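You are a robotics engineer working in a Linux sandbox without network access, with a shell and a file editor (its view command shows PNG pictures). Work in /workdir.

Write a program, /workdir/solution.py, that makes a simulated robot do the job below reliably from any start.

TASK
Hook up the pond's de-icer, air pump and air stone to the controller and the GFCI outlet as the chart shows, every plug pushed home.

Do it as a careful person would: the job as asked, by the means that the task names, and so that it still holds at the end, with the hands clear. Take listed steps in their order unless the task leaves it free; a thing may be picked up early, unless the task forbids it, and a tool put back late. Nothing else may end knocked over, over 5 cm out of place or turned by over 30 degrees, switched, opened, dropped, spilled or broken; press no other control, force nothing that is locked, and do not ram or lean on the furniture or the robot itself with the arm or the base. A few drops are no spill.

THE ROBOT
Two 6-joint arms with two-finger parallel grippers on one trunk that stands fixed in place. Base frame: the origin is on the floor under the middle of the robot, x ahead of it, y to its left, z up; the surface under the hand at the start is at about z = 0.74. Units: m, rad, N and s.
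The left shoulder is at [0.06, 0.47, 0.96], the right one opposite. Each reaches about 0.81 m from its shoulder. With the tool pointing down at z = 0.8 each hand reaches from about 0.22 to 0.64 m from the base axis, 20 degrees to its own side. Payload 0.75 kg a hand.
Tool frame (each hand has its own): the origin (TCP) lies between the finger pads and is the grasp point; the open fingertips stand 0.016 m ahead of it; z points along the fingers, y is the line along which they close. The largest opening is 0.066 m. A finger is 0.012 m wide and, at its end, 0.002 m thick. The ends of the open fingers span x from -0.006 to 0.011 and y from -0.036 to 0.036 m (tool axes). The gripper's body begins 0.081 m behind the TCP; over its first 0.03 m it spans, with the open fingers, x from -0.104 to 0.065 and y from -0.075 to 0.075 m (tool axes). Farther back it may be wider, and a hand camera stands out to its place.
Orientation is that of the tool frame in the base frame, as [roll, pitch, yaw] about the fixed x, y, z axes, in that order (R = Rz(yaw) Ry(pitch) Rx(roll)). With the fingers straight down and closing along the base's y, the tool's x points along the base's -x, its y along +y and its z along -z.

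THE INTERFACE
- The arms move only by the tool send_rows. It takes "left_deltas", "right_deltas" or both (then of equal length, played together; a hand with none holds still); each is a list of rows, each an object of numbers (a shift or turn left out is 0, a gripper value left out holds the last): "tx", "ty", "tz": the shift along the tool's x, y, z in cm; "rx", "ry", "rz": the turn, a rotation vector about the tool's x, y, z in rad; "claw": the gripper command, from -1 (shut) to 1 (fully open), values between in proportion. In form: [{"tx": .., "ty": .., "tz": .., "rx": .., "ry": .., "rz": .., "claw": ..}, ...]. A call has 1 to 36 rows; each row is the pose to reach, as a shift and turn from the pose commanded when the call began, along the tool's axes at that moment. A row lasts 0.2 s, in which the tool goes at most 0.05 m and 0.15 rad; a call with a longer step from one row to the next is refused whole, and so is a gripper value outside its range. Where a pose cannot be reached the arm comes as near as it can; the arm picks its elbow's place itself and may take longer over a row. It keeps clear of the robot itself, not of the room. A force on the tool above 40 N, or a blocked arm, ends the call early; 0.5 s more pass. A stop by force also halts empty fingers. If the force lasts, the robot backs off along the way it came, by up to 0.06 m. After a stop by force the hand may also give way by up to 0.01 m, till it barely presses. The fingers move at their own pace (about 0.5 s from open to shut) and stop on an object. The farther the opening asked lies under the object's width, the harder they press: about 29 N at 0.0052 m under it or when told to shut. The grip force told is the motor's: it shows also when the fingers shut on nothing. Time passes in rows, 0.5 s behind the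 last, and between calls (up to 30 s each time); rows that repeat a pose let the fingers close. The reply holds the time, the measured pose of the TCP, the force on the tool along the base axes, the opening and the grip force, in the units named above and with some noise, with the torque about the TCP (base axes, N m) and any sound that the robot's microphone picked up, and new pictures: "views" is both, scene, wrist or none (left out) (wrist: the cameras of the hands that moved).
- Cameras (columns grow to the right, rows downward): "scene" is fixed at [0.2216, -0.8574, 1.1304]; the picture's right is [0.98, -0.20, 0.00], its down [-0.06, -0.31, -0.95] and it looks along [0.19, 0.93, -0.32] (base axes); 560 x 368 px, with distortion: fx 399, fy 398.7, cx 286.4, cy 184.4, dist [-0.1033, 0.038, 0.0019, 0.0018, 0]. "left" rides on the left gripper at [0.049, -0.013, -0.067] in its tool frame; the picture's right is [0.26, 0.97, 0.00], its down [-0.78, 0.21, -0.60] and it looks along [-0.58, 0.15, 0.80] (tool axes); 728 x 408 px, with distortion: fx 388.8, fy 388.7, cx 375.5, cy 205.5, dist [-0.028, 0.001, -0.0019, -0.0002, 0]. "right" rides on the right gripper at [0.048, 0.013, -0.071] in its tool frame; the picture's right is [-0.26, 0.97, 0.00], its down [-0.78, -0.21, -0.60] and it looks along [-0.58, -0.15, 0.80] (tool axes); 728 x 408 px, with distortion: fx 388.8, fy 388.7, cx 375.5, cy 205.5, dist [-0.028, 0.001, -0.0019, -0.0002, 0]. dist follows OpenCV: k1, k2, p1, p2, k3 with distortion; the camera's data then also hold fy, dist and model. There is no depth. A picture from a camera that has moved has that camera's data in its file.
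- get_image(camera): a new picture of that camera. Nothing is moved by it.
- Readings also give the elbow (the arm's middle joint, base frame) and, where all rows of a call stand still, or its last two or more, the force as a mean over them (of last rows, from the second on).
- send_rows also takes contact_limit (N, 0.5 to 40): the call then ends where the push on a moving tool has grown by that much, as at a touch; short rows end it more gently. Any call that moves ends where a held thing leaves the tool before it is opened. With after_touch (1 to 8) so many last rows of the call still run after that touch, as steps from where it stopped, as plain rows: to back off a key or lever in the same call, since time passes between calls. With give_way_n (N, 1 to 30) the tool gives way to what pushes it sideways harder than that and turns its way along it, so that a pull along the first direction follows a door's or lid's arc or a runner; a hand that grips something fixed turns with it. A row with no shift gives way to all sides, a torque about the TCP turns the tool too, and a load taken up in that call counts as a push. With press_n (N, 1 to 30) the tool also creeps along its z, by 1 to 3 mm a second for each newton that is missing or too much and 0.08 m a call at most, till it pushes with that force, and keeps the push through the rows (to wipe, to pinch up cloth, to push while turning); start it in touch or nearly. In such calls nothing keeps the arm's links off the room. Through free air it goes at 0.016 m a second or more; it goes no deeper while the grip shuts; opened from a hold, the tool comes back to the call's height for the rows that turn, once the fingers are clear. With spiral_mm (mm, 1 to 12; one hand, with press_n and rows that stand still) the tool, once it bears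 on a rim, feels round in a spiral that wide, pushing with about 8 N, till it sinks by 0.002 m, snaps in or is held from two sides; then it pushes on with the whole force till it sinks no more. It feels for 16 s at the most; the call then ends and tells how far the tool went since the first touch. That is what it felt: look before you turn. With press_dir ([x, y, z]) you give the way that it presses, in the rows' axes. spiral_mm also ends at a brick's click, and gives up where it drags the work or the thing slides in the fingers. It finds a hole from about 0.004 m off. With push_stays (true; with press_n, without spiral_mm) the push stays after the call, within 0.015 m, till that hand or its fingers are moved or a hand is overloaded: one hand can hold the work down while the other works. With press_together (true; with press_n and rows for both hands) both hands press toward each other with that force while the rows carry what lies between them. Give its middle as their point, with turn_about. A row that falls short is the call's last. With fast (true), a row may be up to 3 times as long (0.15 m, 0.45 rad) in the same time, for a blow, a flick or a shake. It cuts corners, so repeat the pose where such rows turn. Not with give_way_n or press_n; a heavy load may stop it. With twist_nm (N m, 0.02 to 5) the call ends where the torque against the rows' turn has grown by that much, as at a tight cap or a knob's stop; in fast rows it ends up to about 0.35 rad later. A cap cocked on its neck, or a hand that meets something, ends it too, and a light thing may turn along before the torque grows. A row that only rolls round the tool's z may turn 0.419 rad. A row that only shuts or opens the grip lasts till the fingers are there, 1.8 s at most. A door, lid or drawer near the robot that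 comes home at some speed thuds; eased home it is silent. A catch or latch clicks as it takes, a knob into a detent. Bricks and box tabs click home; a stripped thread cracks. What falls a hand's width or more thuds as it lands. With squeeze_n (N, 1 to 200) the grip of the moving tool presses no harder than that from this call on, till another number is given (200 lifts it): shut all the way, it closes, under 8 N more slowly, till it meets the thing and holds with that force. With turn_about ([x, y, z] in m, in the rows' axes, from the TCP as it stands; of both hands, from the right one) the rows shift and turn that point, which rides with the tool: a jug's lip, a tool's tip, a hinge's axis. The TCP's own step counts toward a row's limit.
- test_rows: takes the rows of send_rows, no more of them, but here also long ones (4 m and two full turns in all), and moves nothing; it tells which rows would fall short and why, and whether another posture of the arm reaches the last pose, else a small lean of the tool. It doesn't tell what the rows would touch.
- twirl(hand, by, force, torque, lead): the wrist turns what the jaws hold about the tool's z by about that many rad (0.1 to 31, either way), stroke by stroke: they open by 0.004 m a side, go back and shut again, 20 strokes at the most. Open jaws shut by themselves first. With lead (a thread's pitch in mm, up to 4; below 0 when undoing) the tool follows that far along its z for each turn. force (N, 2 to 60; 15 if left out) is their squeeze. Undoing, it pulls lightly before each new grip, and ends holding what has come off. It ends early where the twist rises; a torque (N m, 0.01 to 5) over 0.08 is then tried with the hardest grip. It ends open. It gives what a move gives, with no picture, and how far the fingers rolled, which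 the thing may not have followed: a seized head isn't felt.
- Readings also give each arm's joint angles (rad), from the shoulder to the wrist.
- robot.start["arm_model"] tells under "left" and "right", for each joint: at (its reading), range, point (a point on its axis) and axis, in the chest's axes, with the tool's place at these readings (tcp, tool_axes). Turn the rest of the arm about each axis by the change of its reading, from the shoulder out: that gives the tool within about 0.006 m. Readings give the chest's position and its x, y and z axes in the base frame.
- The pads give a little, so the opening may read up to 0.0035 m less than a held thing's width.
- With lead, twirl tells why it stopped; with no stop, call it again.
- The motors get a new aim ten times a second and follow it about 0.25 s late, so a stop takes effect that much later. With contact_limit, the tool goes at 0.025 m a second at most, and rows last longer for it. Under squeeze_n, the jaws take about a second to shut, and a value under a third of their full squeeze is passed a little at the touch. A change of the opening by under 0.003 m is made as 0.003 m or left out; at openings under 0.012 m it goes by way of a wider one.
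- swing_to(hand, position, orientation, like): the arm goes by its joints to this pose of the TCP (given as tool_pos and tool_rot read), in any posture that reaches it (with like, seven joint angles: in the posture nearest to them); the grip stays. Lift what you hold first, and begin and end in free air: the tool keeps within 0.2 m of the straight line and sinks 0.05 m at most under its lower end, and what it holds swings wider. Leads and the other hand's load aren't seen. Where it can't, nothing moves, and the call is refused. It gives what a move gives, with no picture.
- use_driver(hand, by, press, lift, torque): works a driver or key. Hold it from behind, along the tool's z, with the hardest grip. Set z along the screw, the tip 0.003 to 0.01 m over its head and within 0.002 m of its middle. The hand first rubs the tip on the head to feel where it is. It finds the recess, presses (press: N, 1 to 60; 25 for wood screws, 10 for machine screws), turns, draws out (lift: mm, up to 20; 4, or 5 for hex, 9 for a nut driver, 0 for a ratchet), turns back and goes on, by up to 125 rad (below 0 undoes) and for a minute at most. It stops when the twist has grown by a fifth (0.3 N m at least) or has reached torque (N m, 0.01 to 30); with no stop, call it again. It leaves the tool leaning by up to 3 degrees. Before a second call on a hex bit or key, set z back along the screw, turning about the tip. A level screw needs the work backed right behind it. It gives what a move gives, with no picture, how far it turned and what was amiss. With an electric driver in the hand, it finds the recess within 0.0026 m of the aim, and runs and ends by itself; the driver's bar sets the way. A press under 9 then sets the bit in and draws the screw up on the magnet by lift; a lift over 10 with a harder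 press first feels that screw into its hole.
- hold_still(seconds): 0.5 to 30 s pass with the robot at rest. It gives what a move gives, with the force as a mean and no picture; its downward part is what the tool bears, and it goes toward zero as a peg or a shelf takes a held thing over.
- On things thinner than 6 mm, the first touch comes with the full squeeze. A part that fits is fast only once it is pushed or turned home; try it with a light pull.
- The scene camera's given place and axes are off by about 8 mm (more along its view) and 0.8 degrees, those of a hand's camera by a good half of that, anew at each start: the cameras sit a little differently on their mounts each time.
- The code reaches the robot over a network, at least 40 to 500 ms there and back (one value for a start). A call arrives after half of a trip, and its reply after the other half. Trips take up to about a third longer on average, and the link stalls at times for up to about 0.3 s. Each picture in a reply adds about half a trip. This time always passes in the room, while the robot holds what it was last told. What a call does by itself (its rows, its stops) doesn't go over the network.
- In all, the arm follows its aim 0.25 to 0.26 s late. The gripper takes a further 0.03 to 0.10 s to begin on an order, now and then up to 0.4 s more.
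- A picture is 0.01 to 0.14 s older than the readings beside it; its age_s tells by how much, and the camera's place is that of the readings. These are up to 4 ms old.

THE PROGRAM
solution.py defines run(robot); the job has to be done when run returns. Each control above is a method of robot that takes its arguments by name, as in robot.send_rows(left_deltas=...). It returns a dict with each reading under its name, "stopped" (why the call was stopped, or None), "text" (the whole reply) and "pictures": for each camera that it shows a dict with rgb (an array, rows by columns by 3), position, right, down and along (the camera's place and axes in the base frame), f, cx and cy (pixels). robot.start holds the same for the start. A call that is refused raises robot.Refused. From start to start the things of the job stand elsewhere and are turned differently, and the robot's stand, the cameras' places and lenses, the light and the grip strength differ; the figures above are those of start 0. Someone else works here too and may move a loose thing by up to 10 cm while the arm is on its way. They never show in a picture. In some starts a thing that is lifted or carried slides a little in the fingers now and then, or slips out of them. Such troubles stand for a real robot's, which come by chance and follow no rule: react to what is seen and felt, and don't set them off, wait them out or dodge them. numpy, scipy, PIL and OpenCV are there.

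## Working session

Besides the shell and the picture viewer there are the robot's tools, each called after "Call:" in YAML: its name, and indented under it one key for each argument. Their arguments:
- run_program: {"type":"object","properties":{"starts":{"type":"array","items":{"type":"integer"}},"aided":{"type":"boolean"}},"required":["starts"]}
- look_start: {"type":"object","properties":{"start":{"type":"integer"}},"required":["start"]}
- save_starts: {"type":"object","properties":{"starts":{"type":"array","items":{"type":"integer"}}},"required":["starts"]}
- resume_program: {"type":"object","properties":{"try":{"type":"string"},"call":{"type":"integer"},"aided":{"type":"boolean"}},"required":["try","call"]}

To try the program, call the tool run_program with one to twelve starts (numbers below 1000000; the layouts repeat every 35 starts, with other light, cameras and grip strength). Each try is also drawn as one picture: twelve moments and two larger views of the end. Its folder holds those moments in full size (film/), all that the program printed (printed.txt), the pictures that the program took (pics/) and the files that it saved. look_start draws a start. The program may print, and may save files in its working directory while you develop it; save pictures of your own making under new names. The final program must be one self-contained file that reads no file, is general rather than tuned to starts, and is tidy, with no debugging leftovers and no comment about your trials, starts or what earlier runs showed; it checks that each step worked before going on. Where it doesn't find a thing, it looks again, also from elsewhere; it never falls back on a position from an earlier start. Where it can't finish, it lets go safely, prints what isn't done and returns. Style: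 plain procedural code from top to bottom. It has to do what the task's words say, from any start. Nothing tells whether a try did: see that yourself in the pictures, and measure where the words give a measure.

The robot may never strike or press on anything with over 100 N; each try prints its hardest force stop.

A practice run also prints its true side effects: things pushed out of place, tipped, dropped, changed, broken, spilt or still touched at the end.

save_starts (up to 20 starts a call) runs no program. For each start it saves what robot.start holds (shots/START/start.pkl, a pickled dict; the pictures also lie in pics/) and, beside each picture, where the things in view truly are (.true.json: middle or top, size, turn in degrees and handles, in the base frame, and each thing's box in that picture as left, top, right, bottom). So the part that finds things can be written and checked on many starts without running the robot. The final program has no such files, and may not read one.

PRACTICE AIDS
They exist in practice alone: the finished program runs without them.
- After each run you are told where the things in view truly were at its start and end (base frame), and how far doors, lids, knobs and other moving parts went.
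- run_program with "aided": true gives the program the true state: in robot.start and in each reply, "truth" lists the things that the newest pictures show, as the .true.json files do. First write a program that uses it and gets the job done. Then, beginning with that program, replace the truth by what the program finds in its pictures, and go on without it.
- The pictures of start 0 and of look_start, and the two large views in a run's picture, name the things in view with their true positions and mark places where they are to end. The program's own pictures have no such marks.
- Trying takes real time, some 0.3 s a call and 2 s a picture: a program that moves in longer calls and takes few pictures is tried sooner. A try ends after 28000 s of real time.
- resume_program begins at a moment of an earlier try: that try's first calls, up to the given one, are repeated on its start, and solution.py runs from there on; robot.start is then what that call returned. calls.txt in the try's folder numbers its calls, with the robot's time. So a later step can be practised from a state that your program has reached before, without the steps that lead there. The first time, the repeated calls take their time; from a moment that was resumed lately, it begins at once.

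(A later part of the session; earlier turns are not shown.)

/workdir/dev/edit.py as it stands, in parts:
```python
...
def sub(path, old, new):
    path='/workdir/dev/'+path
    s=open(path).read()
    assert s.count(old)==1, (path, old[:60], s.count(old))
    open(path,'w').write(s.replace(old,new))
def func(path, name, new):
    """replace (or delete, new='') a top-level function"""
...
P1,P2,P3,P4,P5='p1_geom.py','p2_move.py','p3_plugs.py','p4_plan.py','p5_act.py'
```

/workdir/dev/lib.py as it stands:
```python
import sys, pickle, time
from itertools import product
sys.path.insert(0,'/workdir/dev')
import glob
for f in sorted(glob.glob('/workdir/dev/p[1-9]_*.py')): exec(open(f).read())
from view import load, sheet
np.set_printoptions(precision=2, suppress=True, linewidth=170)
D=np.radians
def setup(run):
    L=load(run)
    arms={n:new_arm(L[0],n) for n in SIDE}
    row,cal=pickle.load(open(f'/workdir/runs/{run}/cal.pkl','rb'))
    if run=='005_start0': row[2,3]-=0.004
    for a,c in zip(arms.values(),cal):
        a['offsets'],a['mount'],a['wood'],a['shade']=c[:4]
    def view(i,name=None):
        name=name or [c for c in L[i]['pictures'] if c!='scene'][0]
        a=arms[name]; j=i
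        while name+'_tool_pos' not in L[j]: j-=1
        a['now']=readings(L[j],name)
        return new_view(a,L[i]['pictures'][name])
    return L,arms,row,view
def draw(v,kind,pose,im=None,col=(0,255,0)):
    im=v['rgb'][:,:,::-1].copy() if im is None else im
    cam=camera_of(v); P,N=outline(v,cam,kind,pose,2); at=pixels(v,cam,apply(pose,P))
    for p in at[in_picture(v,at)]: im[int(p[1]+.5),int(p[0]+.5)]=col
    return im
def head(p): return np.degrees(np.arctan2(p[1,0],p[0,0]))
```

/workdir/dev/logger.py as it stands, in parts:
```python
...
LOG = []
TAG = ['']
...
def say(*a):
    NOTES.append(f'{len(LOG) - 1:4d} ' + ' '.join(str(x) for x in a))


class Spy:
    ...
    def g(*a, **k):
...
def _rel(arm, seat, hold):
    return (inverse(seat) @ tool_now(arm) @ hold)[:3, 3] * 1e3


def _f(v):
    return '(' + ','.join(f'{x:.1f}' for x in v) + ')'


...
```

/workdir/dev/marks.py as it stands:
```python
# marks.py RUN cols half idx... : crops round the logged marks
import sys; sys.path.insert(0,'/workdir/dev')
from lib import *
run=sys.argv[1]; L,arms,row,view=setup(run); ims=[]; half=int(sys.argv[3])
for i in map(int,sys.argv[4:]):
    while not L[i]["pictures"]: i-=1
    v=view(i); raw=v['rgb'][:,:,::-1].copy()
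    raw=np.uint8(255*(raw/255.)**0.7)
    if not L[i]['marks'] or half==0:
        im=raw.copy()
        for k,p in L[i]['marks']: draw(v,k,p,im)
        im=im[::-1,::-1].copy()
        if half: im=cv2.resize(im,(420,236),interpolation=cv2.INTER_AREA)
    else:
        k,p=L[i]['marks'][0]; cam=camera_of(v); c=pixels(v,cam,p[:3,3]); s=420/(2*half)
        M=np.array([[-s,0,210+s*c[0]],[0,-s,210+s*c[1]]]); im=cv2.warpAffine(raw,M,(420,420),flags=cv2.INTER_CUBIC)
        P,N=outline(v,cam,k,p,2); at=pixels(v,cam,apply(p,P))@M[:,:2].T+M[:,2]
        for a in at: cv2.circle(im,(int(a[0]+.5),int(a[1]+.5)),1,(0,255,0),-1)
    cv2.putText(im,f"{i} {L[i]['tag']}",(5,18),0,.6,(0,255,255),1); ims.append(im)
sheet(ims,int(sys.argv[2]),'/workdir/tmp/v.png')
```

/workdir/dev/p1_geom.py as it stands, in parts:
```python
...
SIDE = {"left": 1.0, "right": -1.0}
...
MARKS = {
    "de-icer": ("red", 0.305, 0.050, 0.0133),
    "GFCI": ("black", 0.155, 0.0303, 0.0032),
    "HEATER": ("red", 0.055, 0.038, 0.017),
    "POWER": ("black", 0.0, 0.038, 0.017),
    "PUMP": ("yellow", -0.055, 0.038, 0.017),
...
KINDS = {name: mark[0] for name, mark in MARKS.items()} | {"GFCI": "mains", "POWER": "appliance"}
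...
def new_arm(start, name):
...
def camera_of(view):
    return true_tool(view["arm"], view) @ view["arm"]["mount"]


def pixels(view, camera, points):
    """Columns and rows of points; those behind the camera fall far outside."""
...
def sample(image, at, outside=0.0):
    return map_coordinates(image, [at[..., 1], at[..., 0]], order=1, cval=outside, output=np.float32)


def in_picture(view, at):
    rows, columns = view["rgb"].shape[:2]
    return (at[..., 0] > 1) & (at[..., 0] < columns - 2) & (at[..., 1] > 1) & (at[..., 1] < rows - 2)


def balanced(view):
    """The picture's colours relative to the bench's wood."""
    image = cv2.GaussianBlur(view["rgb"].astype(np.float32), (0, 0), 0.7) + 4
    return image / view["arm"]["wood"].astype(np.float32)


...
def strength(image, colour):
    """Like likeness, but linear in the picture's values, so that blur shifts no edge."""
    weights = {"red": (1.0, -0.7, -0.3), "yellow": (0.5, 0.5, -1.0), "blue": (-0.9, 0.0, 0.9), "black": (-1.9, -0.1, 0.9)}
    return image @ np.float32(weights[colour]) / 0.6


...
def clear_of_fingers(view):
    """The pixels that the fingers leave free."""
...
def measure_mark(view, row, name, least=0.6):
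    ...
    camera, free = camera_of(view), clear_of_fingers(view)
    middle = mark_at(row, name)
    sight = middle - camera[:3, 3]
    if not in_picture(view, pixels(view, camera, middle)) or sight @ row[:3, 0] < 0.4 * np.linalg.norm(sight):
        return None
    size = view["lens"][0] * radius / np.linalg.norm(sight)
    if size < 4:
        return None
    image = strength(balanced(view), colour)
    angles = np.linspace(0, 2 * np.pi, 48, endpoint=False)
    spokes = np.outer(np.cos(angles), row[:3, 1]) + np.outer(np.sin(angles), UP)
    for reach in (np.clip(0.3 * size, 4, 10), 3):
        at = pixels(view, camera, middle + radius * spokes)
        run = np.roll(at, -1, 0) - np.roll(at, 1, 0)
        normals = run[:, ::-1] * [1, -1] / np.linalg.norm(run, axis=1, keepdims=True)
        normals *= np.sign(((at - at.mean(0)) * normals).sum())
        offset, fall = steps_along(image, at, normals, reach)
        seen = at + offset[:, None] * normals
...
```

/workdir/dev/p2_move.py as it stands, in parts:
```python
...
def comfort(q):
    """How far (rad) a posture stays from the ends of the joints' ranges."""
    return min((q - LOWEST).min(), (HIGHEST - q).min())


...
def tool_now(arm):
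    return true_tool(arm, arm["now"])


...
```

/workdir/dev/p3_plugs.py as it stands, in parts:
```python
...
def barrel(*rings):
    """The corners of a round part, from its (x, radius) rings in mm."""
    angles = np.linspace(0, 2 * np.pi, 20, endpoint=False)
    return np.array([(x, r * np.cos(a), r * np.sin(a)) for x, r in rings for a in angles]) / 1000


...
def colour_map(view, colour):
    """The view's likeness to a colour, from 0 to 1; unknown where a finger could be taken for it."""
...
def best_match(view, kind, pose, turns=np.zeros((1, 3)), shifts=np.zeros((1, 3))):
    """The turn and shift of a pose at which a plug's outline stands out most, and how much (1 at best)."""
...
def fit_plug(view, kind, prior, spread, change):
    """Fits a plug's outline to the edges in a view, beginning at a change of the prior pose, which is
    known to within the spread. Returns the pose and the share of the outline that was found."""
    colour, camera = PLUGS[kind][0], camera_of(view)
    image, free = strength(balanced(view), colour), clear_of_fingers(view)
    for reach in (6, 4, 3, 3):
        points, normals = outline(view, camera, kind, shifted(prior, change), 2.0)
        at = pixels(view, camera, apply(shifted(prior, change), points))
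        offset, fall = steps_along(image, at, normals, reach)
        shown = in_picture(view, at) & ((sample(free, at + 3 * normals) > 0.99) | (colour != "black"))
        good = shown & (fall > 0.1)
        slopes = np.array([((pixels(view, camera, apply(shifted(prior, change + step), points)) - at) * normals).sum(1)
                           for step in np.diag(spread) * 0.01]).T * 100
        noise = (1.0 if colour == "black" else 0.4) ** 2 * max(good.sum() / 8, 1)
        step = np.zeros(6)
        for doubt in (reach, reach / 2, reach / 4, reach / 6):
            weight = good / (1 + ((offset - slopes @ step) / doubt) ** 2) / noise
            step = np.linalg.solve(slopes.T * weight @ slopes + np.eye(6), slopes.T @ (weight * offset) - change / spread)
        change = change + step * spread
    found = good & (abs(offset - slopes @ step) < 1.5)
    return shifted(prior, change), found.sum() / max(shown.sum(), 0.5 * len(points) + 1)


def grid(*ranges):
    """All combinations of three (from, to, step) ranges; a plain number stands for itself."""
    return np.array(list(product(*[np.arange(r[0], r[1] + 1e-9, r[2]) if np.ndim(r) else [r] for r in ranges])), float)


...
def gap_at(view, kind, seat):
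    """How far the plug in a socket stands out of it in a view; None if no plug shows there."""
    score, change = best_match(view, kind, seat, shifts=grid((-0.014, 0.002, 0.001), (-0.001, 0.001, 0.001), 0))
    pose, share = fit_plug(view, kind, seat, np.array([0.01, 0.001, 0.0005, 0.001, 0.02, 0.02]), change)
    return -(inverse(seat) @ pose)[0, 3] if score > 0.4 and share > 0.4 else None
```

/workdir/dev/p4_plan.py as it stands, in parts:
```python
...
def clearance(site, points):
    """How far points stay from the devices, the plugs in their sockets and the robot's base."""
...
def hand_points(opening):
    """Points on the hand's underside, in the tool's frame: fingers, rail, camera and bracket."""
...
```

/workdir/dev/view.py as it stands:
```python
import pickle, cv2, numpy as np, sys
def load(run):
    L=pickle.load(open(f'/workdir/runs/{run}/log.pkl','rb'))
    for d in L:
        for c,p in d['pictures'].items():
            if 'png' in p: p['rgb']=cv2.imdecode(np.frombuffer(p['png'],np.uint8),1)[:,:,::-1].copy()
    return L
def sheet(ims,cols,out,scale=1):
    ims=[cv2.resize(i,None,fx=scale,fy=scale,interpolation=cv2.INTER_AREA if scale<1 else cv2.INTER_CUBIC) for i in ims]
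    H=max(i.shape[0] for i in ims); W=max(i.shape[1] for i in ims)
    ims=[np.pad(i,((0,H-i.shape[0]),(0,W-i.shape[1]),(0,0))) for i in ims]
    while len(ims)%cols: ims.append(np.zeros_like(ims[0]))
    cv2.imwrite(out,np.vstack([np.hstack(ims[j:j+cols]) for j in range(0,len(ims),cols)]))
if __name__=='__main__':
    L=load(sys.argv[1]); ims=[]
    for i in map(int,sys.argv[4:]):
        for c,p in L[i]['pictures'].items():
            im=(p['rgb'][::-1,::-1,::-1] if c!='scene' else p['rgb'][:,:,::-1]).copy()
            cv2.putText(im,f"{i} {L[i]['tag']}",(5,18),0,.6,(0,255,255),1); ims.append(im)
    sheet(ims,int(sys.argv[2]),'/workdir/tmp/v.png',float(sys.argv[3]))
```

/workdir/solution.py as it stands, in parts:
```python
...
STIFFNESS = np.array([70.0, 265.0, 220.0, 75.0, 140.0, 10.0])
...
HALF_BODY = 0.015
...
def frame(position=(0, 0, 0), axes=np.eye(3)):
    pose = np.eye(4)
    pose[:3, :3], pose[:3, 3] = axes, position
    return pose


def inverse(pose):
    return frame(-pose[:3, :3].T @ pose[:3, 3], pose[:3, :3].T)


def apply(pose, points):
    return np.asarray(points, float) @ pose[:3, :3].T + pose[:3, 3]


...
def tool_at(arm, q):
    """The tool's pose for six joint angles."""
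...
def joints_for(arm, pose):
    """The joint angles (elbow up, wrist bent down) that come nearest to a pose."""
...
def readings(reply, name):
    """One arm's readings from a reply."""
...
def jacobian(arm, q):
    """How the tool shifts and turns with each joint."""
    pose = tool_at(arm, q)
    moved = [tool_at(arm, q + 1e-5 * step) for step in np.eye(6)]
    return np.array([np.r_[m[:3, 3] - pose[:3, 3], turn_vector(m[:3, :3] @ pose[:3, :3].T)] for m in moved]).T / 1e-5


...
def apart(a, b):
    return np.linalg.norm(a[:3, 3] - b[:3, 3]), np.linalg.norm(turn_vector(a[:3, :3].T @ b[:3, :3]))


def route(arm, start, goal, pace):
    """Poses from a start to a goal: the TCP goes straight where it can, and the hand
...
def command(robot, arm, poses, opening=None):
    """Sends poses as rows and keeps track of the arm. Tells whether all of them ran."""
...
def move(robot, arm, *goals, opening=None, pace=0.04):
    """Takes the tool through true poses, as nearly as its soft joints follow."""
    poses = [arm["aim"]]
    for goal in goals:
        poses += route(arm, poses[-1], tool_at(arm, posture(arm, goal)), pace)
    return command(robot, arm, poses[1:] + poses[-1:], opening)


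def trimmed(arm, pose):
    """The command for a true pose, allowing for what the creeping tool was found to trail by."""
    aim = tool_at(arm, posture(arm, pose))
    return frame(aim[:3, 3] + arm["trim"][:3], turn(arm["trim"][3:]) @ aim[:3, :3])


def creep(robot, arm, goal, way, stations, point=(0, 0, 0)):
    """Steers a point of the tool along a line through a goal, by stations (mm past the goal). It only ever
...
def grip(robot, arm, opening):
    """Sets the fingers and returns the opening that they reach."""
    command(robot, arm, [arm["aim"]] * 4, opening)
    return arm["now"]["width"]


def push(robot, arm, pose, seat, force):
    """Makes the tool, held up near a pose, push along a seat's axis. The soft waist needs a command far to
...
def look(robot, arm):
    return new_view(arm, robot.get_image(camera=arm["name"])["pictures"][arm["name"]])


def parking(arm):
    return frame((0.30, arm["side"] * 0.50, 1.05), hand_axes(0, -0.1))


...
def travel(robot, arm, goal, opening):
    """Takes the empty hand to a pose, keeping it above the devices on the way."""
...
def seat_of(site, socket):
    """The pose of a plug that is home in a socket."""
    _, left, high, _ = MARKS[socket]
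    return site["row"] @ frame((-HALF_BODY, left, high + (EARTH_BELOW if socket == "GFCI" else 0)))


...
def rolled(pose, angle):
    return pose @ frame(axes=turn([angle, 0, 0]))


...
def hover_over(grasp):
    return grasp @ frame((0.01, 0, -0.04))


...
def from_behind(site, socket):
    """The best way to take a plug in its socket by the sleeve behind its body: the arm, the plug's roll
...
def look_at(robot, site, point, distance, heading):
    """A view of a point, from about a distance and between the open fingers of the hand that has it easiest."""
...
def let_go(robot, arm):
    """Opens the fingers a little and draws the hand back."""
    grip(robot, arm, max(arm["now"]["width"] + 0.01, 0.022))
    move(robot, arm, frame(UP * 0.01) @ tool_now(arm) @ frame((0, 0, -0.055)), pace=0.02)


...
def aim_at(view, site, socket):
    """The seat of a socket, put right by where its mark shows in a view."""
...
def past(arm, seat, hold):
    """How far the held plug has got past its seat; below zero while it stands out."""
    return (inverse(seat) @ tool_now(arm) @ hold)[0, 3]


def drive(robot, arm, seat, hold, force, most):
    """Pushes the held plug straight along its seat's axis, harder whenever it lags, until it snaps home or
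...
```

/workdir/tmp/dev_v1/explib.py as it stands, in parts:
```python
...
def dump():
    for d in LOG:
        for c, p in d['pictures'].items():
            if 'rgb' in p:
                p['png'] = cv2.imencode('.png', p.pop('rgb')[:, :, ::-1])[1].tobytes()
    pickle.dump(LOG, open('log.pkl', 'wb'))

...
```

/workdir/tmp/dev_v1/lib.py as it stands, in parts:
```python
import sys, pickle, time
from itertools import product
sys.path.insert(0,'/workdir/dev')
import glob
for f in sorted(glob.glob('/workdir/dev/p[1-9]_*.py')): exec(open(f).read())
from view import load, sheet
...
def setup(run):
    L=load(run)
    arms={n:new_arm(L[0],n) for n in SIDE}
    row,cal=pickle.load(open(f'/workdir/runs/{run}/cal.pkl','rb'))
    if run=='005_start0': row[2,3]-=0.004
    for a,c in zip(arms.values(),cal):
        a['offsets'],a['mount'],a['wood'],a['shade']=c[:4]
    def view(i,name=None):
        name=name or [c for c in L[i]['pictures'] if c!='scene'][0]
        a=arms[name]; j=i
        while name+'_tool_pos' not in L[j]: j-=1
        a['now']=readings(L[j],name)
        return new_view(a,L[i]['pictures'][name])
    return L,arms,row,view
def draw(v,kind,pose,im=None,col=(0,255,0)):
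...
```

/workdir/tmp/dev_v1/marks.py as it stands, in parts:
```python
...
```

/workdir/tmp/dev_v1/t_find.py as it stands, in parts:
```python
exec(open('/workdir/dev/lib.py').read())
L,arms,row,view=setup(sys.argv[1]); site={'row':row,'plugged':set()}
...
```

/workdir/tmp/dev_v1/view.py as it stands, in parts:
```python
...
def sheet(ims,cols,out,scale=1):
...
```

```bash
cd /workdir
sed -n 330,342p runs/012_start4/calls.txt | cut -c1-150; cat dev/e6.py | head -40; cat dev/build.sh; OMP_NUM_THREADS=1 python dev/marks.py 012_start0 3 0 304 315 317
```

```text
330 411.0 s send_rows
331 412.3 s send_rows
332 414.1 s send_rows
333 415.5 s send_rows
334 416.7 s send_rows
335 420.3 s send_rows
336 421.2 s swing_to
337 425.2 s send_rows
338 425.3 s get_image
339 426.9 s send_rows
340 427.6 s send_rows
341 428.6 s send_rows
342 429.4 s send_rows


def run(robot):
    arms = [new_arm(robot.start, name) for name in SIDE]
    arm = arms[0]
    park(robot, arms[1])
    pose = frame((0.46, 0.06, 0.88), hand_axes(0, 0.35))
    move(robot, arm, pose)
    q0 = joints_for(arm, arm["aim"])
    for j in range(6):
        TAG[0] = f'j{j}'
        for k in [1, 2, 3, 4, 5, 6, 5, 4, 3, 2, 1, 0, -1, -2, -1, 0]:
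            command(robot, arm, [tool_at(arm, q0 + np.eye(6)[j] * k * (0.008 if j == 1 else 0.005))])
    TAG[0] = 'creep'
    base = arm["aim"]
    for k in list(range(1, 16)) + [-10, 0] + list(range(2, 20, 2)):
        command(robot, arm, [frame((k / 1000, 0, 0)) @ base])
    TAG[0] = 'still'
    for k in range(4):
        command(robot, arm, [arm["aim"]] * 4)
    TAG[0] = 'body'
    out = []
    for name in SIDE:
        a = arms[name == 'right']
        move(robot, a, frame((0.30, a['side'] * 0.2, 0.85), hand_axes(0, 0)))
        for y in (0.0, 0.2, 0.4, 0.55):
            for heading, tilt in ((0, 0), (0, 20), (90, 0), (90, 20), (-90, 20), (180, 0), (135, 20), (-135, 20)):
                rows = []
                xs = np.arange(0.30, 0.16, -0.005)
                for x in xs:
                    p = frame((x, a['side'] * y, 0.757), hand_axes(*np.radians([heading, tilt])))
                    step = inverse(a['aim']) @ p
                    rows.append(dict(zip(("tx", "ty", "tz", "rx", "ry", "rz"), map(float, np.r_[100 * step[:3, 3], turn_vector(step[:3, :3])])), claw=-0.2))
                try:
                    r = robot.robot.test_rows(**{name + '_deltas': rows})
                    say(name, y, heading, tilt, r['text'][:330].replace('\n', ' | '))
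                except Exception as e:
                    say('refused', e)
        break
#!/bin/bash
# build.sh [final]
cd /workdir/dev
if [ "$1" = final ]; then cat p[1-9]_*.py > ../solution.py; else cat p[1-9]_*.py logger.py > ../solution.py; fi
python3 -m py_compile ../solution.py && wc -l ../solution.py
```

View /workdir/tmp/v.png

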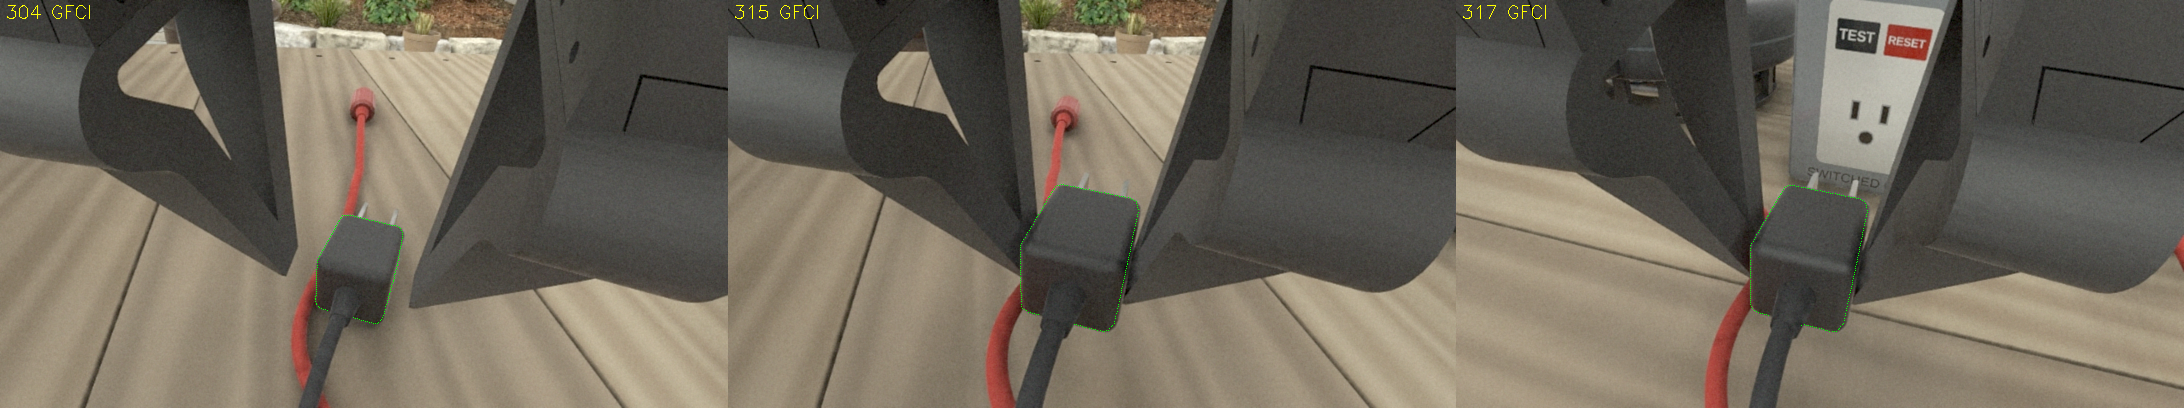

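```bash
cd /workdir; cat > dev/resume.py <<'E'
# resume.py RUN idx script.py : solution.py = program + script's go(robot, site) with the run's calibration embedded
import sys, base64, zlib; sys.path.insert(0,'/workdir/dev')
from lib import *
run,idx,script=sys.argv[1],int(sys.argv[2]),sys.argv[3]
L,arms,row,view=setup(run)
for n,a in arms.items():
    j=idx
    while n+'_tool_pos' not in L[j]: j-=1
    a['now']=readings(L[j],n)
    aims=[d['aims'][n] for d in L[:idx+1] if n in d.get('aims',{})]
    a['aim']=aims[-1] if aims else parking(a); a['astray']=not aims
state=[d['site'] for d in L[:idx+1] if 'site' in d]
site=dict(state[-1] if state else {'loose':{},'plugged':set(),'pushed':set(),'home':set()},arms=list(arms.values()),row=row)
blob=base64.b64encode(zlib.compress(pickle.dumps(site))).decode()
src=''.join(open(f).read() for f in sorted(glob.glob('/workdir/dev/p[1-9]_*.py')))
src+='\n\n'+open(script).read()+f'''

def run(robot):
    import pickle, base64, zlib
    site = pickle.loads(zlib.decompress(base64.b64decode({blob!r})))
    pickle.dump((site["row"], [(a['offsets'], a['mount'], a['wood'], a['shade']) for a in site["arms"]]), open('cal.pkl', 'wb'))
    LOG[0].update(pickle.loads(base64.b64decode({base64.b64encode(pickle.dumps({k:L[0][k] for k in ('arm_model','chest position')})).decode()!r})))
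    go(robot, site)
'''+open('/workdir/dev/logger.py').read()
open('/workdir/solution.py','w').write(src)
E
cat > dev/e7.py <<'E'
def go(robot, site):
    for a in site["arms"]: a["astray"] = False
    socket = "HEATER"; site["plugged"] = {"HEATER", "POWER", "PUMP", "AIR"}
    arm, roll, hold = from_behind(site, socket)
    travel(robot, arm, hover_over(rolled(seat_of(site, socket) @ frame((-0.01, 0, 0)), roll) @ inverse(hold)), 0.044)
    seat = rolled(aim_at(look(robot, arm), site, socket), roll); gap = 0.0041
    goal = seat @ frame((-gap - 0.0015, 0, 0)) @ inverse(hold)
    move(robot, arm, frame(-0.017 * seat[:3, 0]) @ goal, opening=0.028, pace=0.015)
    creep(robot, arm, goal, seat[:3, 0], (-12, -8, -5, -2, 0))
    grip(robot, arm, 0)
    drive(robot, arm, seat, hold, 8.0, 14.0)
    def order(force):
        pose = seat @ frame((past(arm, seat, hold) + 0.0015, 0, 0)) @ inverse(hold)
        q = joints_for(arm, trimmed(arm, pose))
        load = force * seat[:3, 0]
        return tool_at(arm, q + jacobian(arm, q).T @ np.r_[load, np.cross(apply(seat, (HALF_BODY, 0, 0)) - pose[:3, 3], load)] / STIFFNESS), tool_at(arm, q)
    for force, hold_rows in [(18, 1), (20, 1), (22, 1), (22, 2), (24, 1), (24, 2), (26, 1), (26, 2), (28, 2), (30, 2), (30, 3)]:
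        base = order(14)[0]
        command(robot, arm, route(arm, arm["aim"], base, 0.02) + [base])
        top, here = order(force)
        ok = command(robot, arm, route(arm, base, top, 0.045) + [top] * (hold_rows - 1) + route(arm, top, base, 0.045))
        say('pulse', force, hold_rows, f'lag {apart(top, here)[0] * 1e3:.0f}', ok, _f(_rel(arm, seat, hold)), _f(arm['now']['force']), arm['snapped'])
    push(robot, arm, seat @ frame((past(arm, seat, hold), 0, 0)) @ inverse(hold), seat, 0.0)
    let_go(robot, arm)
    # side views of the plugs in their sockets
    for s in ("HEATER", "POWER", "PUMP", "AIR"):
        for h in (-1.2, 1.2):
            TAG[0] = s
            look_at(robot, site, seat_of(site, s)[:3, 3], 0.17, h)
E
OMP_NUM_THREADS=1 python dev/resume.py 012_start4 336 dev/e7.py; python3 -m py_compile solution.py
```

```text
(no output)
```

Call:
resume_program:
  try: "012_start4"
  call: 336
  aided: true

```text
start 4: the program ran to its end; ended at 526 s after 67 calls; force stops 1, the hardest at 40 N; side effects: none; picture: runs/013_start4/film.png
truly, at the start (base frame, m): red lead middle [0.296, 0.05, 0.744]; red plug middle [0.344, 0.261, 0.749], turned -9.0 degrees; red plug middle [0.274, -0.165, 0.749], turned 171.0 degrees; black lead middle [0.469, 0.23, 0.744]; black plug middle [0.522, 0.409, 0.752], turned -15.0 degrees; black plug middle [0.424, 0.052, 0.749], turned 165.0 degrees; blue hose middle [0.333, -0.201, 0.743]; blue plug middle [0.313, -0.03, 0.747], turned 10.0 degrees; blue plug middle [0.375, -0.367, 0.747], turned -170.0 degrees; yellow lead middle [0.439, -0.283, 0.743]; yellow plug middle [0.472, -0.122, 0.746], turned -11.0 degrees; yellow plug middle [0.412, -0.446, 0.746], turned 169.0 degrees
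truly, at the end (base frame, m): red lead middle [0.339, 0.096, 0.753]; red plug middle [0.343, 0.28, 0.749], turned -23.0 degrees; red plug middle [0.491, 0.005, 0.778], turned -90.0 degrees; black lead middle [0.4, 0.07, 0.752]; black plug middle [0.396, 0.251, 0.752], turned -5.0 degrees; black plug middle [0.491, -0.05, 0.778], turned -90.0 degrees; blue hose middle [0.359, -0.302, 0.752]; blue plug middle [0.491, -0.25, 0.774], turned -91.0 degrees; yellow lead middle [0.394, -0.201, 0.752]; yellow plug middle [0.49, -0.105, 0.778], turned -90.0 degrees; chart middle [0.734, -0.126, 0.873], turned -80.0 degrees
```

```bash
cd /workdir; cut -c1-250 runs/013_start4/notes.txt; python3 - <<'E'
import pickle
L=pickle.load(open('runs/013_start4/log.pkl','rb'))
print([(i,d['tag']) for i,d in enumerate(L) if d['pictures']]); print(L[0].keys())
E
```

```text
   8   creep (-17.2,3.6,-8.9) (-8.4,-0.6,-1.3) (-4.6,-0.0,-0.8) (-2.0,-0.1,-0.2) (-0.9,-0.2,-0.4)
   9   grip 0.0068
  13   drive 8:-6.0 10:-5.5 12:-5.5 14:-5.1 end (-5.1,-0.3,-0.9) F (-17.7,2.0,2.4) 
  15 pulse 18 1 lag 82 True (-2.5,0.2,-0.6) (-18.6,6.2,-1.0) True
  17 pulse 20 1 lag 91 True (-1.7,-0.2,-0.4) (-22.3,8.3,5.2) True
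  19 pulse 22 1 lag 101 True (-1.6,-0.5,-0.6) (-16.6,1.1,5.6) True
  21    !! {'stopped': 'stopped in row 3 (left hand): the arm was blocked; the commanded pose is now the measured one'}
  21 pulse 22 2 lag 101 False (-2.2,-1.0,-0.5) (-0.3,-0.3,1.9) True
  23    !! {'stopped': 'stopped in row 4 (left hand): the arm was blocked; the commanded pose is now the measured one'}
  23 pulse 24 1 lag 110 False (-2.4,-1.0,-0.0) (0.7,-0.4,3.0) True
  25    !! {'stopped': 'stopped in row 4 (left hand): the arm was blocked; the commanded pose is now the measured one'}
  25 pulse 24 2 lag 110 False (-2.0,-1.0,0.8) (0.4,-1.6,0.7) True
  27    !! {'stopped': 'stopped in row 4 (left hand): the arm was blocked; the commanded pose is now the measured one'}
  27 pulse 26 1 lag 119 False (-2.3,-0.6,1.4) (0.7,-1.0,0.4) True
  29    !! {'stopped': 'stopped in row 4 (left hand): the arm was blocked; the commanded pose is now the measured one'}
  29 pulse 26 2 lag 119 False (-1.9,-0.5,1.0) (1.8,-1.6,-0.3) True
  31    !! {'stopped': 'stopped in row 4 (left hand): the arm was blocked; the commanded pose is now the measured one'}
  31 pulse 28 2 lag 128 False (-2.1,-0.5,0.5) (0.7,-1.3,1.0) True
  33    !! {'stopped': 'stopped in row 3 (left hand): the arm was blocked; the commanded pose is now the measured one'}
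  33 pulse 30 2 lag 137 False (-1.9,-0.3,0.1) (2.3,-2.7,1.1) True
  35    !! {'stopped': 'stopped in row 3 (left hand): the arm was blocked; the commanded pose is now the measured one'}
  35 pulse 30 3 lag 137 False (-2.2,-0.4,0.7) (2.5,-2.2,-0.6) True
  48    !! {'right hand out of reach, approached as far as the arm can': 'row 1 (row 1: the arm is stretched; short by 0.009 m and 0.017 rad)'}
  67 cpu 1
[(2, ''), (43, 'HEATER'), (47, 'HEATER'), (50, 'POWER'), (55, 'POWER'), (58, 'PUMP'), (61, 'PUMP'), (64, 'AIR'), (67, 'AIR')]
dict_keys(['stopped', 'time_s', 'left_tool_pos', 'left_tool_rot', 'left_force', 'left_ft_torque', 'left_grip_width', 'left_grasp_force', 'left_joint angles', 'left_elbow', 'right_tool_pos', 'right_tool_rot', 'right_force', 'right_ft_torque', 'right_grip_width', 'right_grasp_force', 'right_joint angles', 'right_elbow', 'chest position', 'chest axes', 'stops so far', 'truth', 'arm_model', 'pictures', 'call', 'args', 'tag', 'marks'])
```

```bash
cd /workdir; python3 - <<'E'
import re
s=open('dev/lib.py').read()
s=s.replace("    arms={n:new_arm(L[0],n) for n in SIDE}\n","    first_=L[0] if 'left' in L[0]['pictures'] else load([r for r in sorted(os.listdir('/workdir/runs')) if r.startswith('012_')][0])[0]\n    arms={n:new_arm(first_,n) for n in SIDE}\n    for n,a in arms.items(): a['shoulder']=np.add(L[0]['chest position'],L[0]['arm_model'][n]['point'][1])\n").replace("import glob","import glob, os")
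open('dev/lib.py','w').write(s)
E
OMP_NUM_THREADS=1 python dev/marks.py 013_start4 3 0 43 47 50 55 58 61 64 67
```

```text
(no output)
```

View /workdir/tmp/v.png

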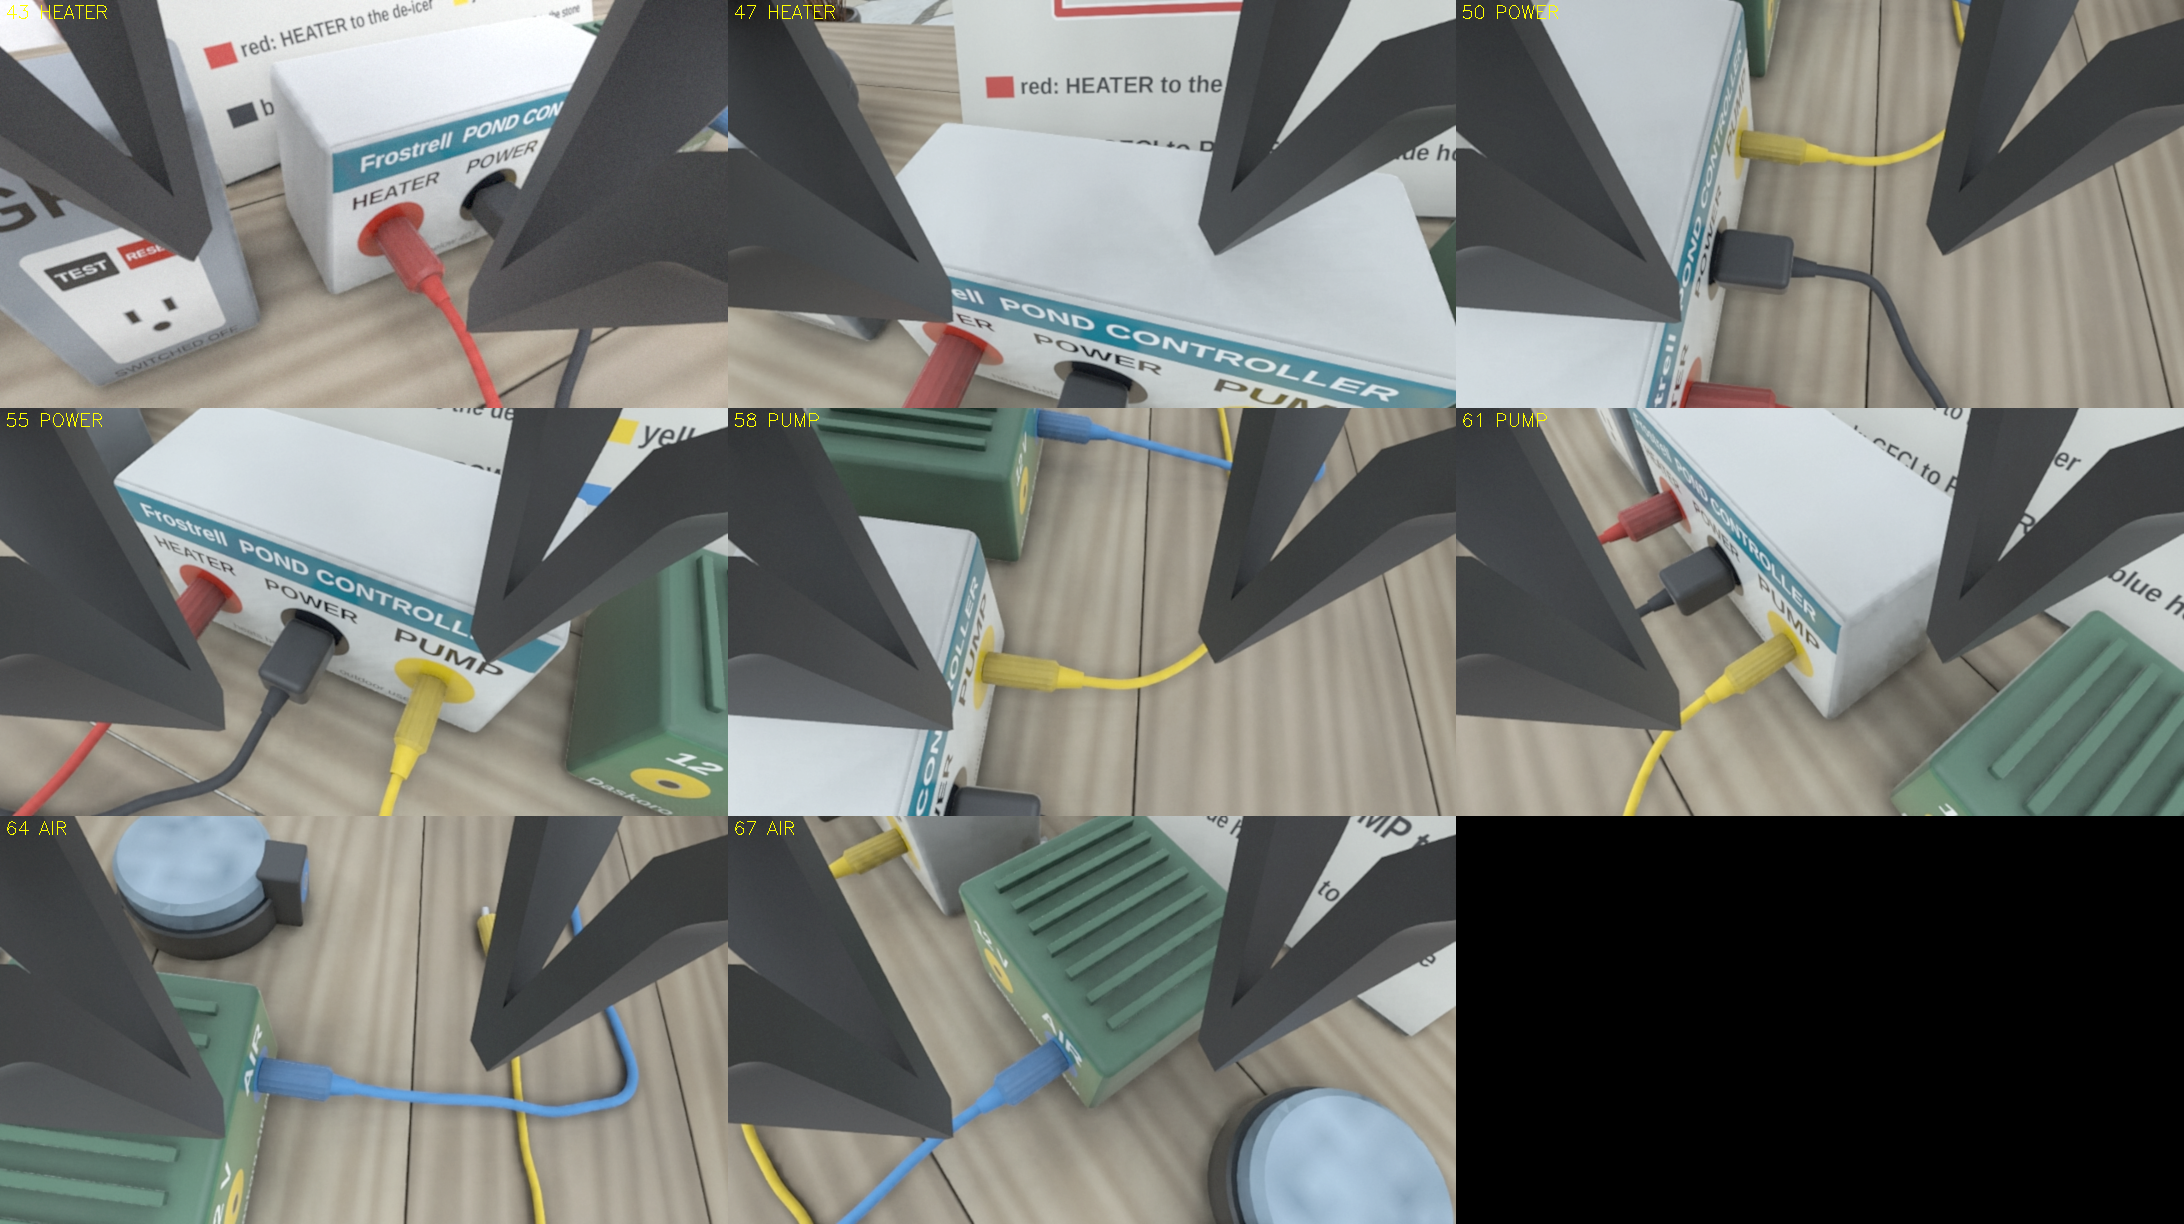

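```bash
cd /workdir; cat > /tmp/a.py <<'E'
import sys; sys.path.insert(0,'/workdir/dev')
from lib import *
L,arms,row,view=setup('013_start4')
site={'row':row,'arms':list(arms.values()),'plugged':{"HEATER", "POWER", "PUMP", "AIR"}}
for i in range(40,68):
    d=L[i]
    if d['call']=='get_image':
        v=view(i); print(i,'img',v['arm']['name'],d['tag'],pixels(v,camera_of(v),seat_of(site,d['tag'])[:3,3]), 'gap',gap_at(v,KINDS[d['tag']],seat_of(site,d['tag']))); continue
    n='left' if 'left_deltas' in d['args'] or d['args'].get('hand')=='left' else 'right'; a=arms[n]; a['now']=readings(d,n)
    t=tool_now(a); print(i,n,len(d['args'].get(n+'_deltas',[])),t[:3,3]*1e3,'head',round(np.degrees(np.arctan2(-t[1,0],-t[0,0]))),a['now']['q'],round(comfort(a['now']['q']),2),round(clearance(site,apply(t,hand_points(0.066))).min(),3),[k for k in d if 'reach' in k])
E
OMP_NUM_THREADS=1 python /tmp/a.py
```

```text
40 left 15 [ 297.51  501.88 1043.64] head 0 [-0.15 -0.31  1.96  0.07  1.59 -0.15] 0.6 0.22 []
41 left 0 [ 291.45  506.9  1045.21] head 0 [-0.12 -0.31  1.96 -0.    1.62 -0.12] 0.57 0.218 []
42 left 16 [457.24  55.8  849.88] head -40 [0.8  0.81 1.03 0.04 1.15 0.1 ] 0.41 0.009 []
43 img left HEATER [319.49 153.59] gap 0.0005208026700895263
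44 left 3 [452.83  60.94 867.75] head -40 [0.8  0.8  0.98 0.04 1.25 0.1 ] 0.42 0.019 []
45 left 14 [ 299.29  499.27 1041.55] head 0 [-0.13 -0.3   1.95  0.05  1.59 -0.13] 0.6 0.22 []
46 right 16 [508.64 -44.7  857.64] head 32 [0.72 1.03 0.56 0.07 1.41 0.28] 0.16 0.007 []
47 img right HEATER [512.67  24.85] gap -0.002875484535242334
48 right 3 [525.66 -51.96 874.76] head 29 [0.69 1.14 0.31 0.09 1.55 0.29] -0.09 0.002 ['right hand out of reach, approached as far as the arm can']
49 right 17 [469.07 -38.16 855.38] head -69 [0.7  0.97 0.72 0.29 1.4  1.99] 0.25 0.007 []
50 img right POWER [429.67 145.89] gap 0.0007229439681861183
51 right 2 [467.59 -39.6  881.24] head -69 [0.7  0.96 0.63 0.29 1.5  2.01] 0.23 0.032 []
52 right 14 [ 298.99 -497.48 1044.45] head 0 [-0.15 -0.31  1.96  0.07  1.62 -0.03] 0.57 0.222 []
53 right 0 [ 298.24 -503.74 1044.94] head 6 [-0.12 -0.32  1.96 -0.01  1.62 -0.11] 0.57 0.219 []
54 right 14 [469.85 -78.86 854.96] head 40 [0.73 0.97 0.69 0.06 1.56 0.15] 0.25 0.012 []
55 img right POWER [429.84 155.2 ] gap 0.0004765623431340904
56 right 2 [468.34 -80.23 886.01] head 40 [0.73 0.98 0.58 0.06 1.69 0.15] 0.18 0.04 []
57 right 18 [467.93 -94.03 855.41] head -69 [0.63 0.79 1.06 0.31 1.26 1.87] 0.43 0.007 []
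58 img right PUMP [434.67 143.8 ] gap -0.0020915968259392903
59 right 2 [463.54 -97.68 870.07] head -70 [0.63 0.79 1.01 0.3  1.36 1.9 ] 0.43 0.021 []
60 right 23 [ 486.96 -136.58  855.41] head 69 [ 0.64  0.83  0.96  0.03  1.42 -0.43] 0.39 0.014 []
61 img right PUMP [423.26 152.81] gap -0.003285299653791929
62 right 2 [ 482.28 -140.11  871.89] head 69 [ 0.64  0.83  0.91  0.03  1.52 -0.44] 0.39 0.029 []
63 right 23 [ 469.53 -237.23  857.99] head -69 [0.38 0.53 1.52 0.33 1.12 1.57] 0.69 0.032 []
64 img right AIR [431.09 144.54] gap -0.0014845461220707734
65 right 2 [ 463.9  -240.01  875.64] head -69 [0.38 0.51 1.49 0.32 1.21 1.6 ] 0.71 0.049 []
66 right 23 [ 495.16 -266.25  856.76] head 69 [ 0.47  0.7   1.23 -0.1   1.44 -0.57] 0.52 0.031 []
67 img right AIR [424.24 149.66] gap -0.0015580032323950221
```

```bash
cd /workdir; cat dev/edit.py; python3 - <<'E'
import sys; sys.path.insert(0,'dev')
from edit import *
func(P3,'gap_at','''def gap_at(view, socket, seat):
    """How far the plug in a socket stands out of it in a view; None if no plug shows there.
    The ring round the socket has the plug's colour, so what lies in front of it doesn't count."""
    kind, (colour, _, _, radius) = KINDS[socket], MARKS[socket]
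    view = dict(view, **{colour: colour_map(view, colour).copy()})
    ring = pixels(view, camera_of(view), apply(seat, barrel((15, 1000 * radius + 1.5))))
    cv2.fillConvexPoly(view[colour], cv2.convexHull(np.int32(ring)), np.nan)
    score, change = best_match(view, kind, seat, grid(0, (-0.1, 0.05, 0.05), (-0.05, 0.05, 0.05)),
                               grid((-0.02, 0.003, 0.001), (-0.001, 0.001, 0.001), 0))
    pose, share = fit_plug(view, kind, seat, np.array([0.01, 0.001, 0.0005, 0.001, 0.02, 0.02]), change)
    return -(inverse(seat) @ pose)[0, 3], score, share, pose
''')
sub(P3,'''    image, free = strength(balanced(view), colour), clear_of_fingers(view)
    for reach in (6, 4, 3, 3):''','''    image = strength(balanced(view), colour)
    for reach in (6, 4, 3, 3):''')
sub(P3,'''shown = in_picture(view, at) & ((sample(free, at + 3 * normals) > 0.99) | (colour != "black"))''','''shown = np.isfinite(sample(colour_map(view, colour), at + 3 * normals, np.nan))''')
E
cat > dev/t_gap.py <<'E'
import sys, re; sys.path.insert(0,'/workdir/dev')
from lib import *
res={}
for run in sys.argv[1:]:
    L,arms,row,view=setup(run); site={'row':row}; home=set(); tag=None
    for line in open(f'/workdir/runs/{run}/notes.txt'):
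        if '==' in line: tag=line.split('== ')[1].split(' t=')[0]
        if 'SNAP' in line: home.add(tag)
        m=re.match(r'\s*(\d+)   gap (.+?) (None|-?[\d.]+) ',line)
        if not m: continue
        i,s=int(m[1]),m[2]; v=view(i); g=gap_at(v,s,aim_at(v,site,s))
        res.setdefault((s,s in home),[]).append(f'{g[0]*1e3:.1f}({g[1]:.2f},{g[2]:.2f})')
for k in sorted(res): print(k,' '.join(res[k]))
E
OMP_NUM_THREADS=1 python dev/t_gap.py 012_start{0,1,2,3,4,5}
```

```text
import re
def sub(path, old, new):
    path='/workdir/dev/'+path
    s=open(path).read()
    assert s.count(old)==1, (path, old[:60], s.count(old))
    open(path,'w').write(s.replace(old,new))
def func(path, name, new):
    """replace (or delete, new='') a top-level function"""
    path='/workdir/dev/'+path
    s=open(path).read()
    m=re.search(r'^def '+name+r'\(.*?(?=\n\n\n|\n*\Z)',s,re.S|re.M)
    assert m,(path,name)
    end=m.end()
    if not new: end=min(end+3,len(s))
    open(path,'w').write(s[:m.start()]+new.strip('\n')+s[end:])
P1,P2,P3,P4,P5='p1_geom.py','p2_move.py','p3_plugs.py','p4_plan.py','p5_act.py'
('12 V', False) 3.5(0.72,0.77) 9.4(0.70,0.56) 12.4(1.00,0.97) 3.0(0.47,0.64) 2.9(0.77,0.84) 3.6(0.79,0.86) 5.0(0.97,1.00)
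('12 V', True) -1.0(0.71,0.74) -1.3(0.69,0.72) 15.4(0.67,0.41) -0.9(0.69,0.74) -1.3(0.72,0.74) -1.6(0.71,0.73) -0.6(0.76,0.76) -0.4(0.76,0.74) -1.0(0.78,0.81) -0.9(0.74,0.82) -1.6(0.72,0.79)
('AIR', False) 4.7(0.86,0.98) 4.7(0.80,0.90) 4.6(0.85,0.93) 5.1(0.84,0.95) 4.3(0.88,0.99) 6.5(0.92,1.00)
('AIR', True) 0.4(0.75,0.78) 0.4(0.75,0.75) -0.1(0.70,0.67) -0.1(0.70,0.77) -0.4(0.76,0.84) -0.3(0.74,0.75) -0.2(0.75,0.81) 0.1(0.75,0.81) -0.4(0.73,0.81) 0.1(0.73,0.75) 0.8(0.77,0.90) 0.6(0.80,0.89)
('GFCI', False) 5.2(0.94,0.96) 6.1(0.91,0.94) 4.3(0.95,0.98) 5.3(0.91,0.87) 4.5(0.94,0.99)
('GFCI', True) -1.4(0.95,0.98) -0.5(0.94,0.98) -0.1(0.94,0.99) -0.2(0.96,0.99) -0.1(0.97,0.99) -0.6(0.96,1.00) -1.1(0.94,0.98) -1.3(0.92,0.98) 0.0(0.94,0.90) 0.0(0.93,0.83) 0.0(0.95,0.98) -0.3(0.96,0.97)
('HEATER', False) 4.9(0.80,0.88) 2.8(0.68,0.80) 3.5(0.73,0.84) 2.9(0.71,0.80) 3.6(0.73,0.84) 4.0(0.73,0.83) 3.0(0.73,0.80) 2.1(0.70,0.79) 1.8(0.68,0.77) 4.0(0.68,0.82)
('HEATER', True) -0.5(0.65,0.75) -0.6(0.62,0.69) -0.6(0.67,0.74) -1.0(0.62,0.68)
('POWER', False) 5.0(0.66,0.86) 4.4(0.76,0.91) 5.9(0.82,0.93) 5.1(0.71,0.92) 4.6(0.76,0.92) 6.9(0.81,0.97)
('POWER', True) 0.9(0.72,0.86) 0.7(0.71,0.84) 0.2(0.67,0.79) 0.3(0.68,0.80) 0.5(0.72,0.84) 0.5(0.72,0.86) -0.0(0.66,0.82) 0.1(0.69,0.85) 0.1(0.65,0.81) 0.2(0.65,0.81) 1.0(0.67,0.80) 0.9(0.65,0.83)
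('PUMP', False) 15.9(0.58,0.38) 29.0(0.42,0.28) 4.2(0.60,0.61)
('PUMP', True) -0.2(0.65,0.66) -0.2(0.66,0.67) 25.1(0.56,0.21) -0.3(0.59,0.53)
('de-icer', False) 5.2(0.85,0.98) 2.6(0.84,0.98) 2.8(0.82,0.94)
('de-icer', True) -1.4(0.72,0.83) -1.3(0.72,0.80) -1.0(0.77,0.88) -1.0(0.76,0.86) -0.2(0.75,0.87) -0.2(0.74,0.86) -1.4(0.73,0.82) -1.0(0.68,0.81) -1.2(0.73,0.82)
('stone', False) 2.4(0.79,0.93) 4.5(0.84,0.94) 3.7(0.75,0.81) 7.8(0.95,1.00)
('stone', True) 0.3(0.73,0.80) 0.1(0.72,0.79) 0.3(0.71,0.77) 0.4(0.71,0.77) 0.2(0.68,0.70) 0.1(0.70,0.76) 0.2(0.74,0.79) 0.1(0.76,0.81) 0.8(0.75,0.82) 0.4(0.75,0.78) -0.2(0.74,0.84) -0.2(0.77,0.85)
```

```bash
cd /workdir; cat > /tmp/a.py <<'E'
import sys, re; sys.path.insert(0,'/workdir/dev')
from lib import *
ims=[]
for run,i,s in [('012_start0',88,'PUMP'),('012_start1',86,'PUMP'),('012_start4',664,'PUMP'),('012_start1',793,'12 V')]:
    L,arms,row,view=setup(run); site={'row':row}
    v=view(i); seat=aim_at(v,site,s); g=gap_at(v,s,seat); c=pixels(v,camera_of(v),seat[:3,3])
    M=np.array([[-3,0,220+3*c[0]],[0,-3,180+3*c[1]]])
    for im in (draw(v,'yellow',g[3]),draw(v,'yellow',seat,cv2.cvtColor(np.uint8(255*colour_map(v,'yellow')),cv2.COLOR_GRAY2BGR),(0,0,255))):
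        ims.append(cv2.warpAffine(im,M,(440,440)))
sheet(ims,4,'/workdir/tmp/v.png')
E
OMP_NUM_THREADS=1 python /tmp/a.py
```

```text
(no output)
```

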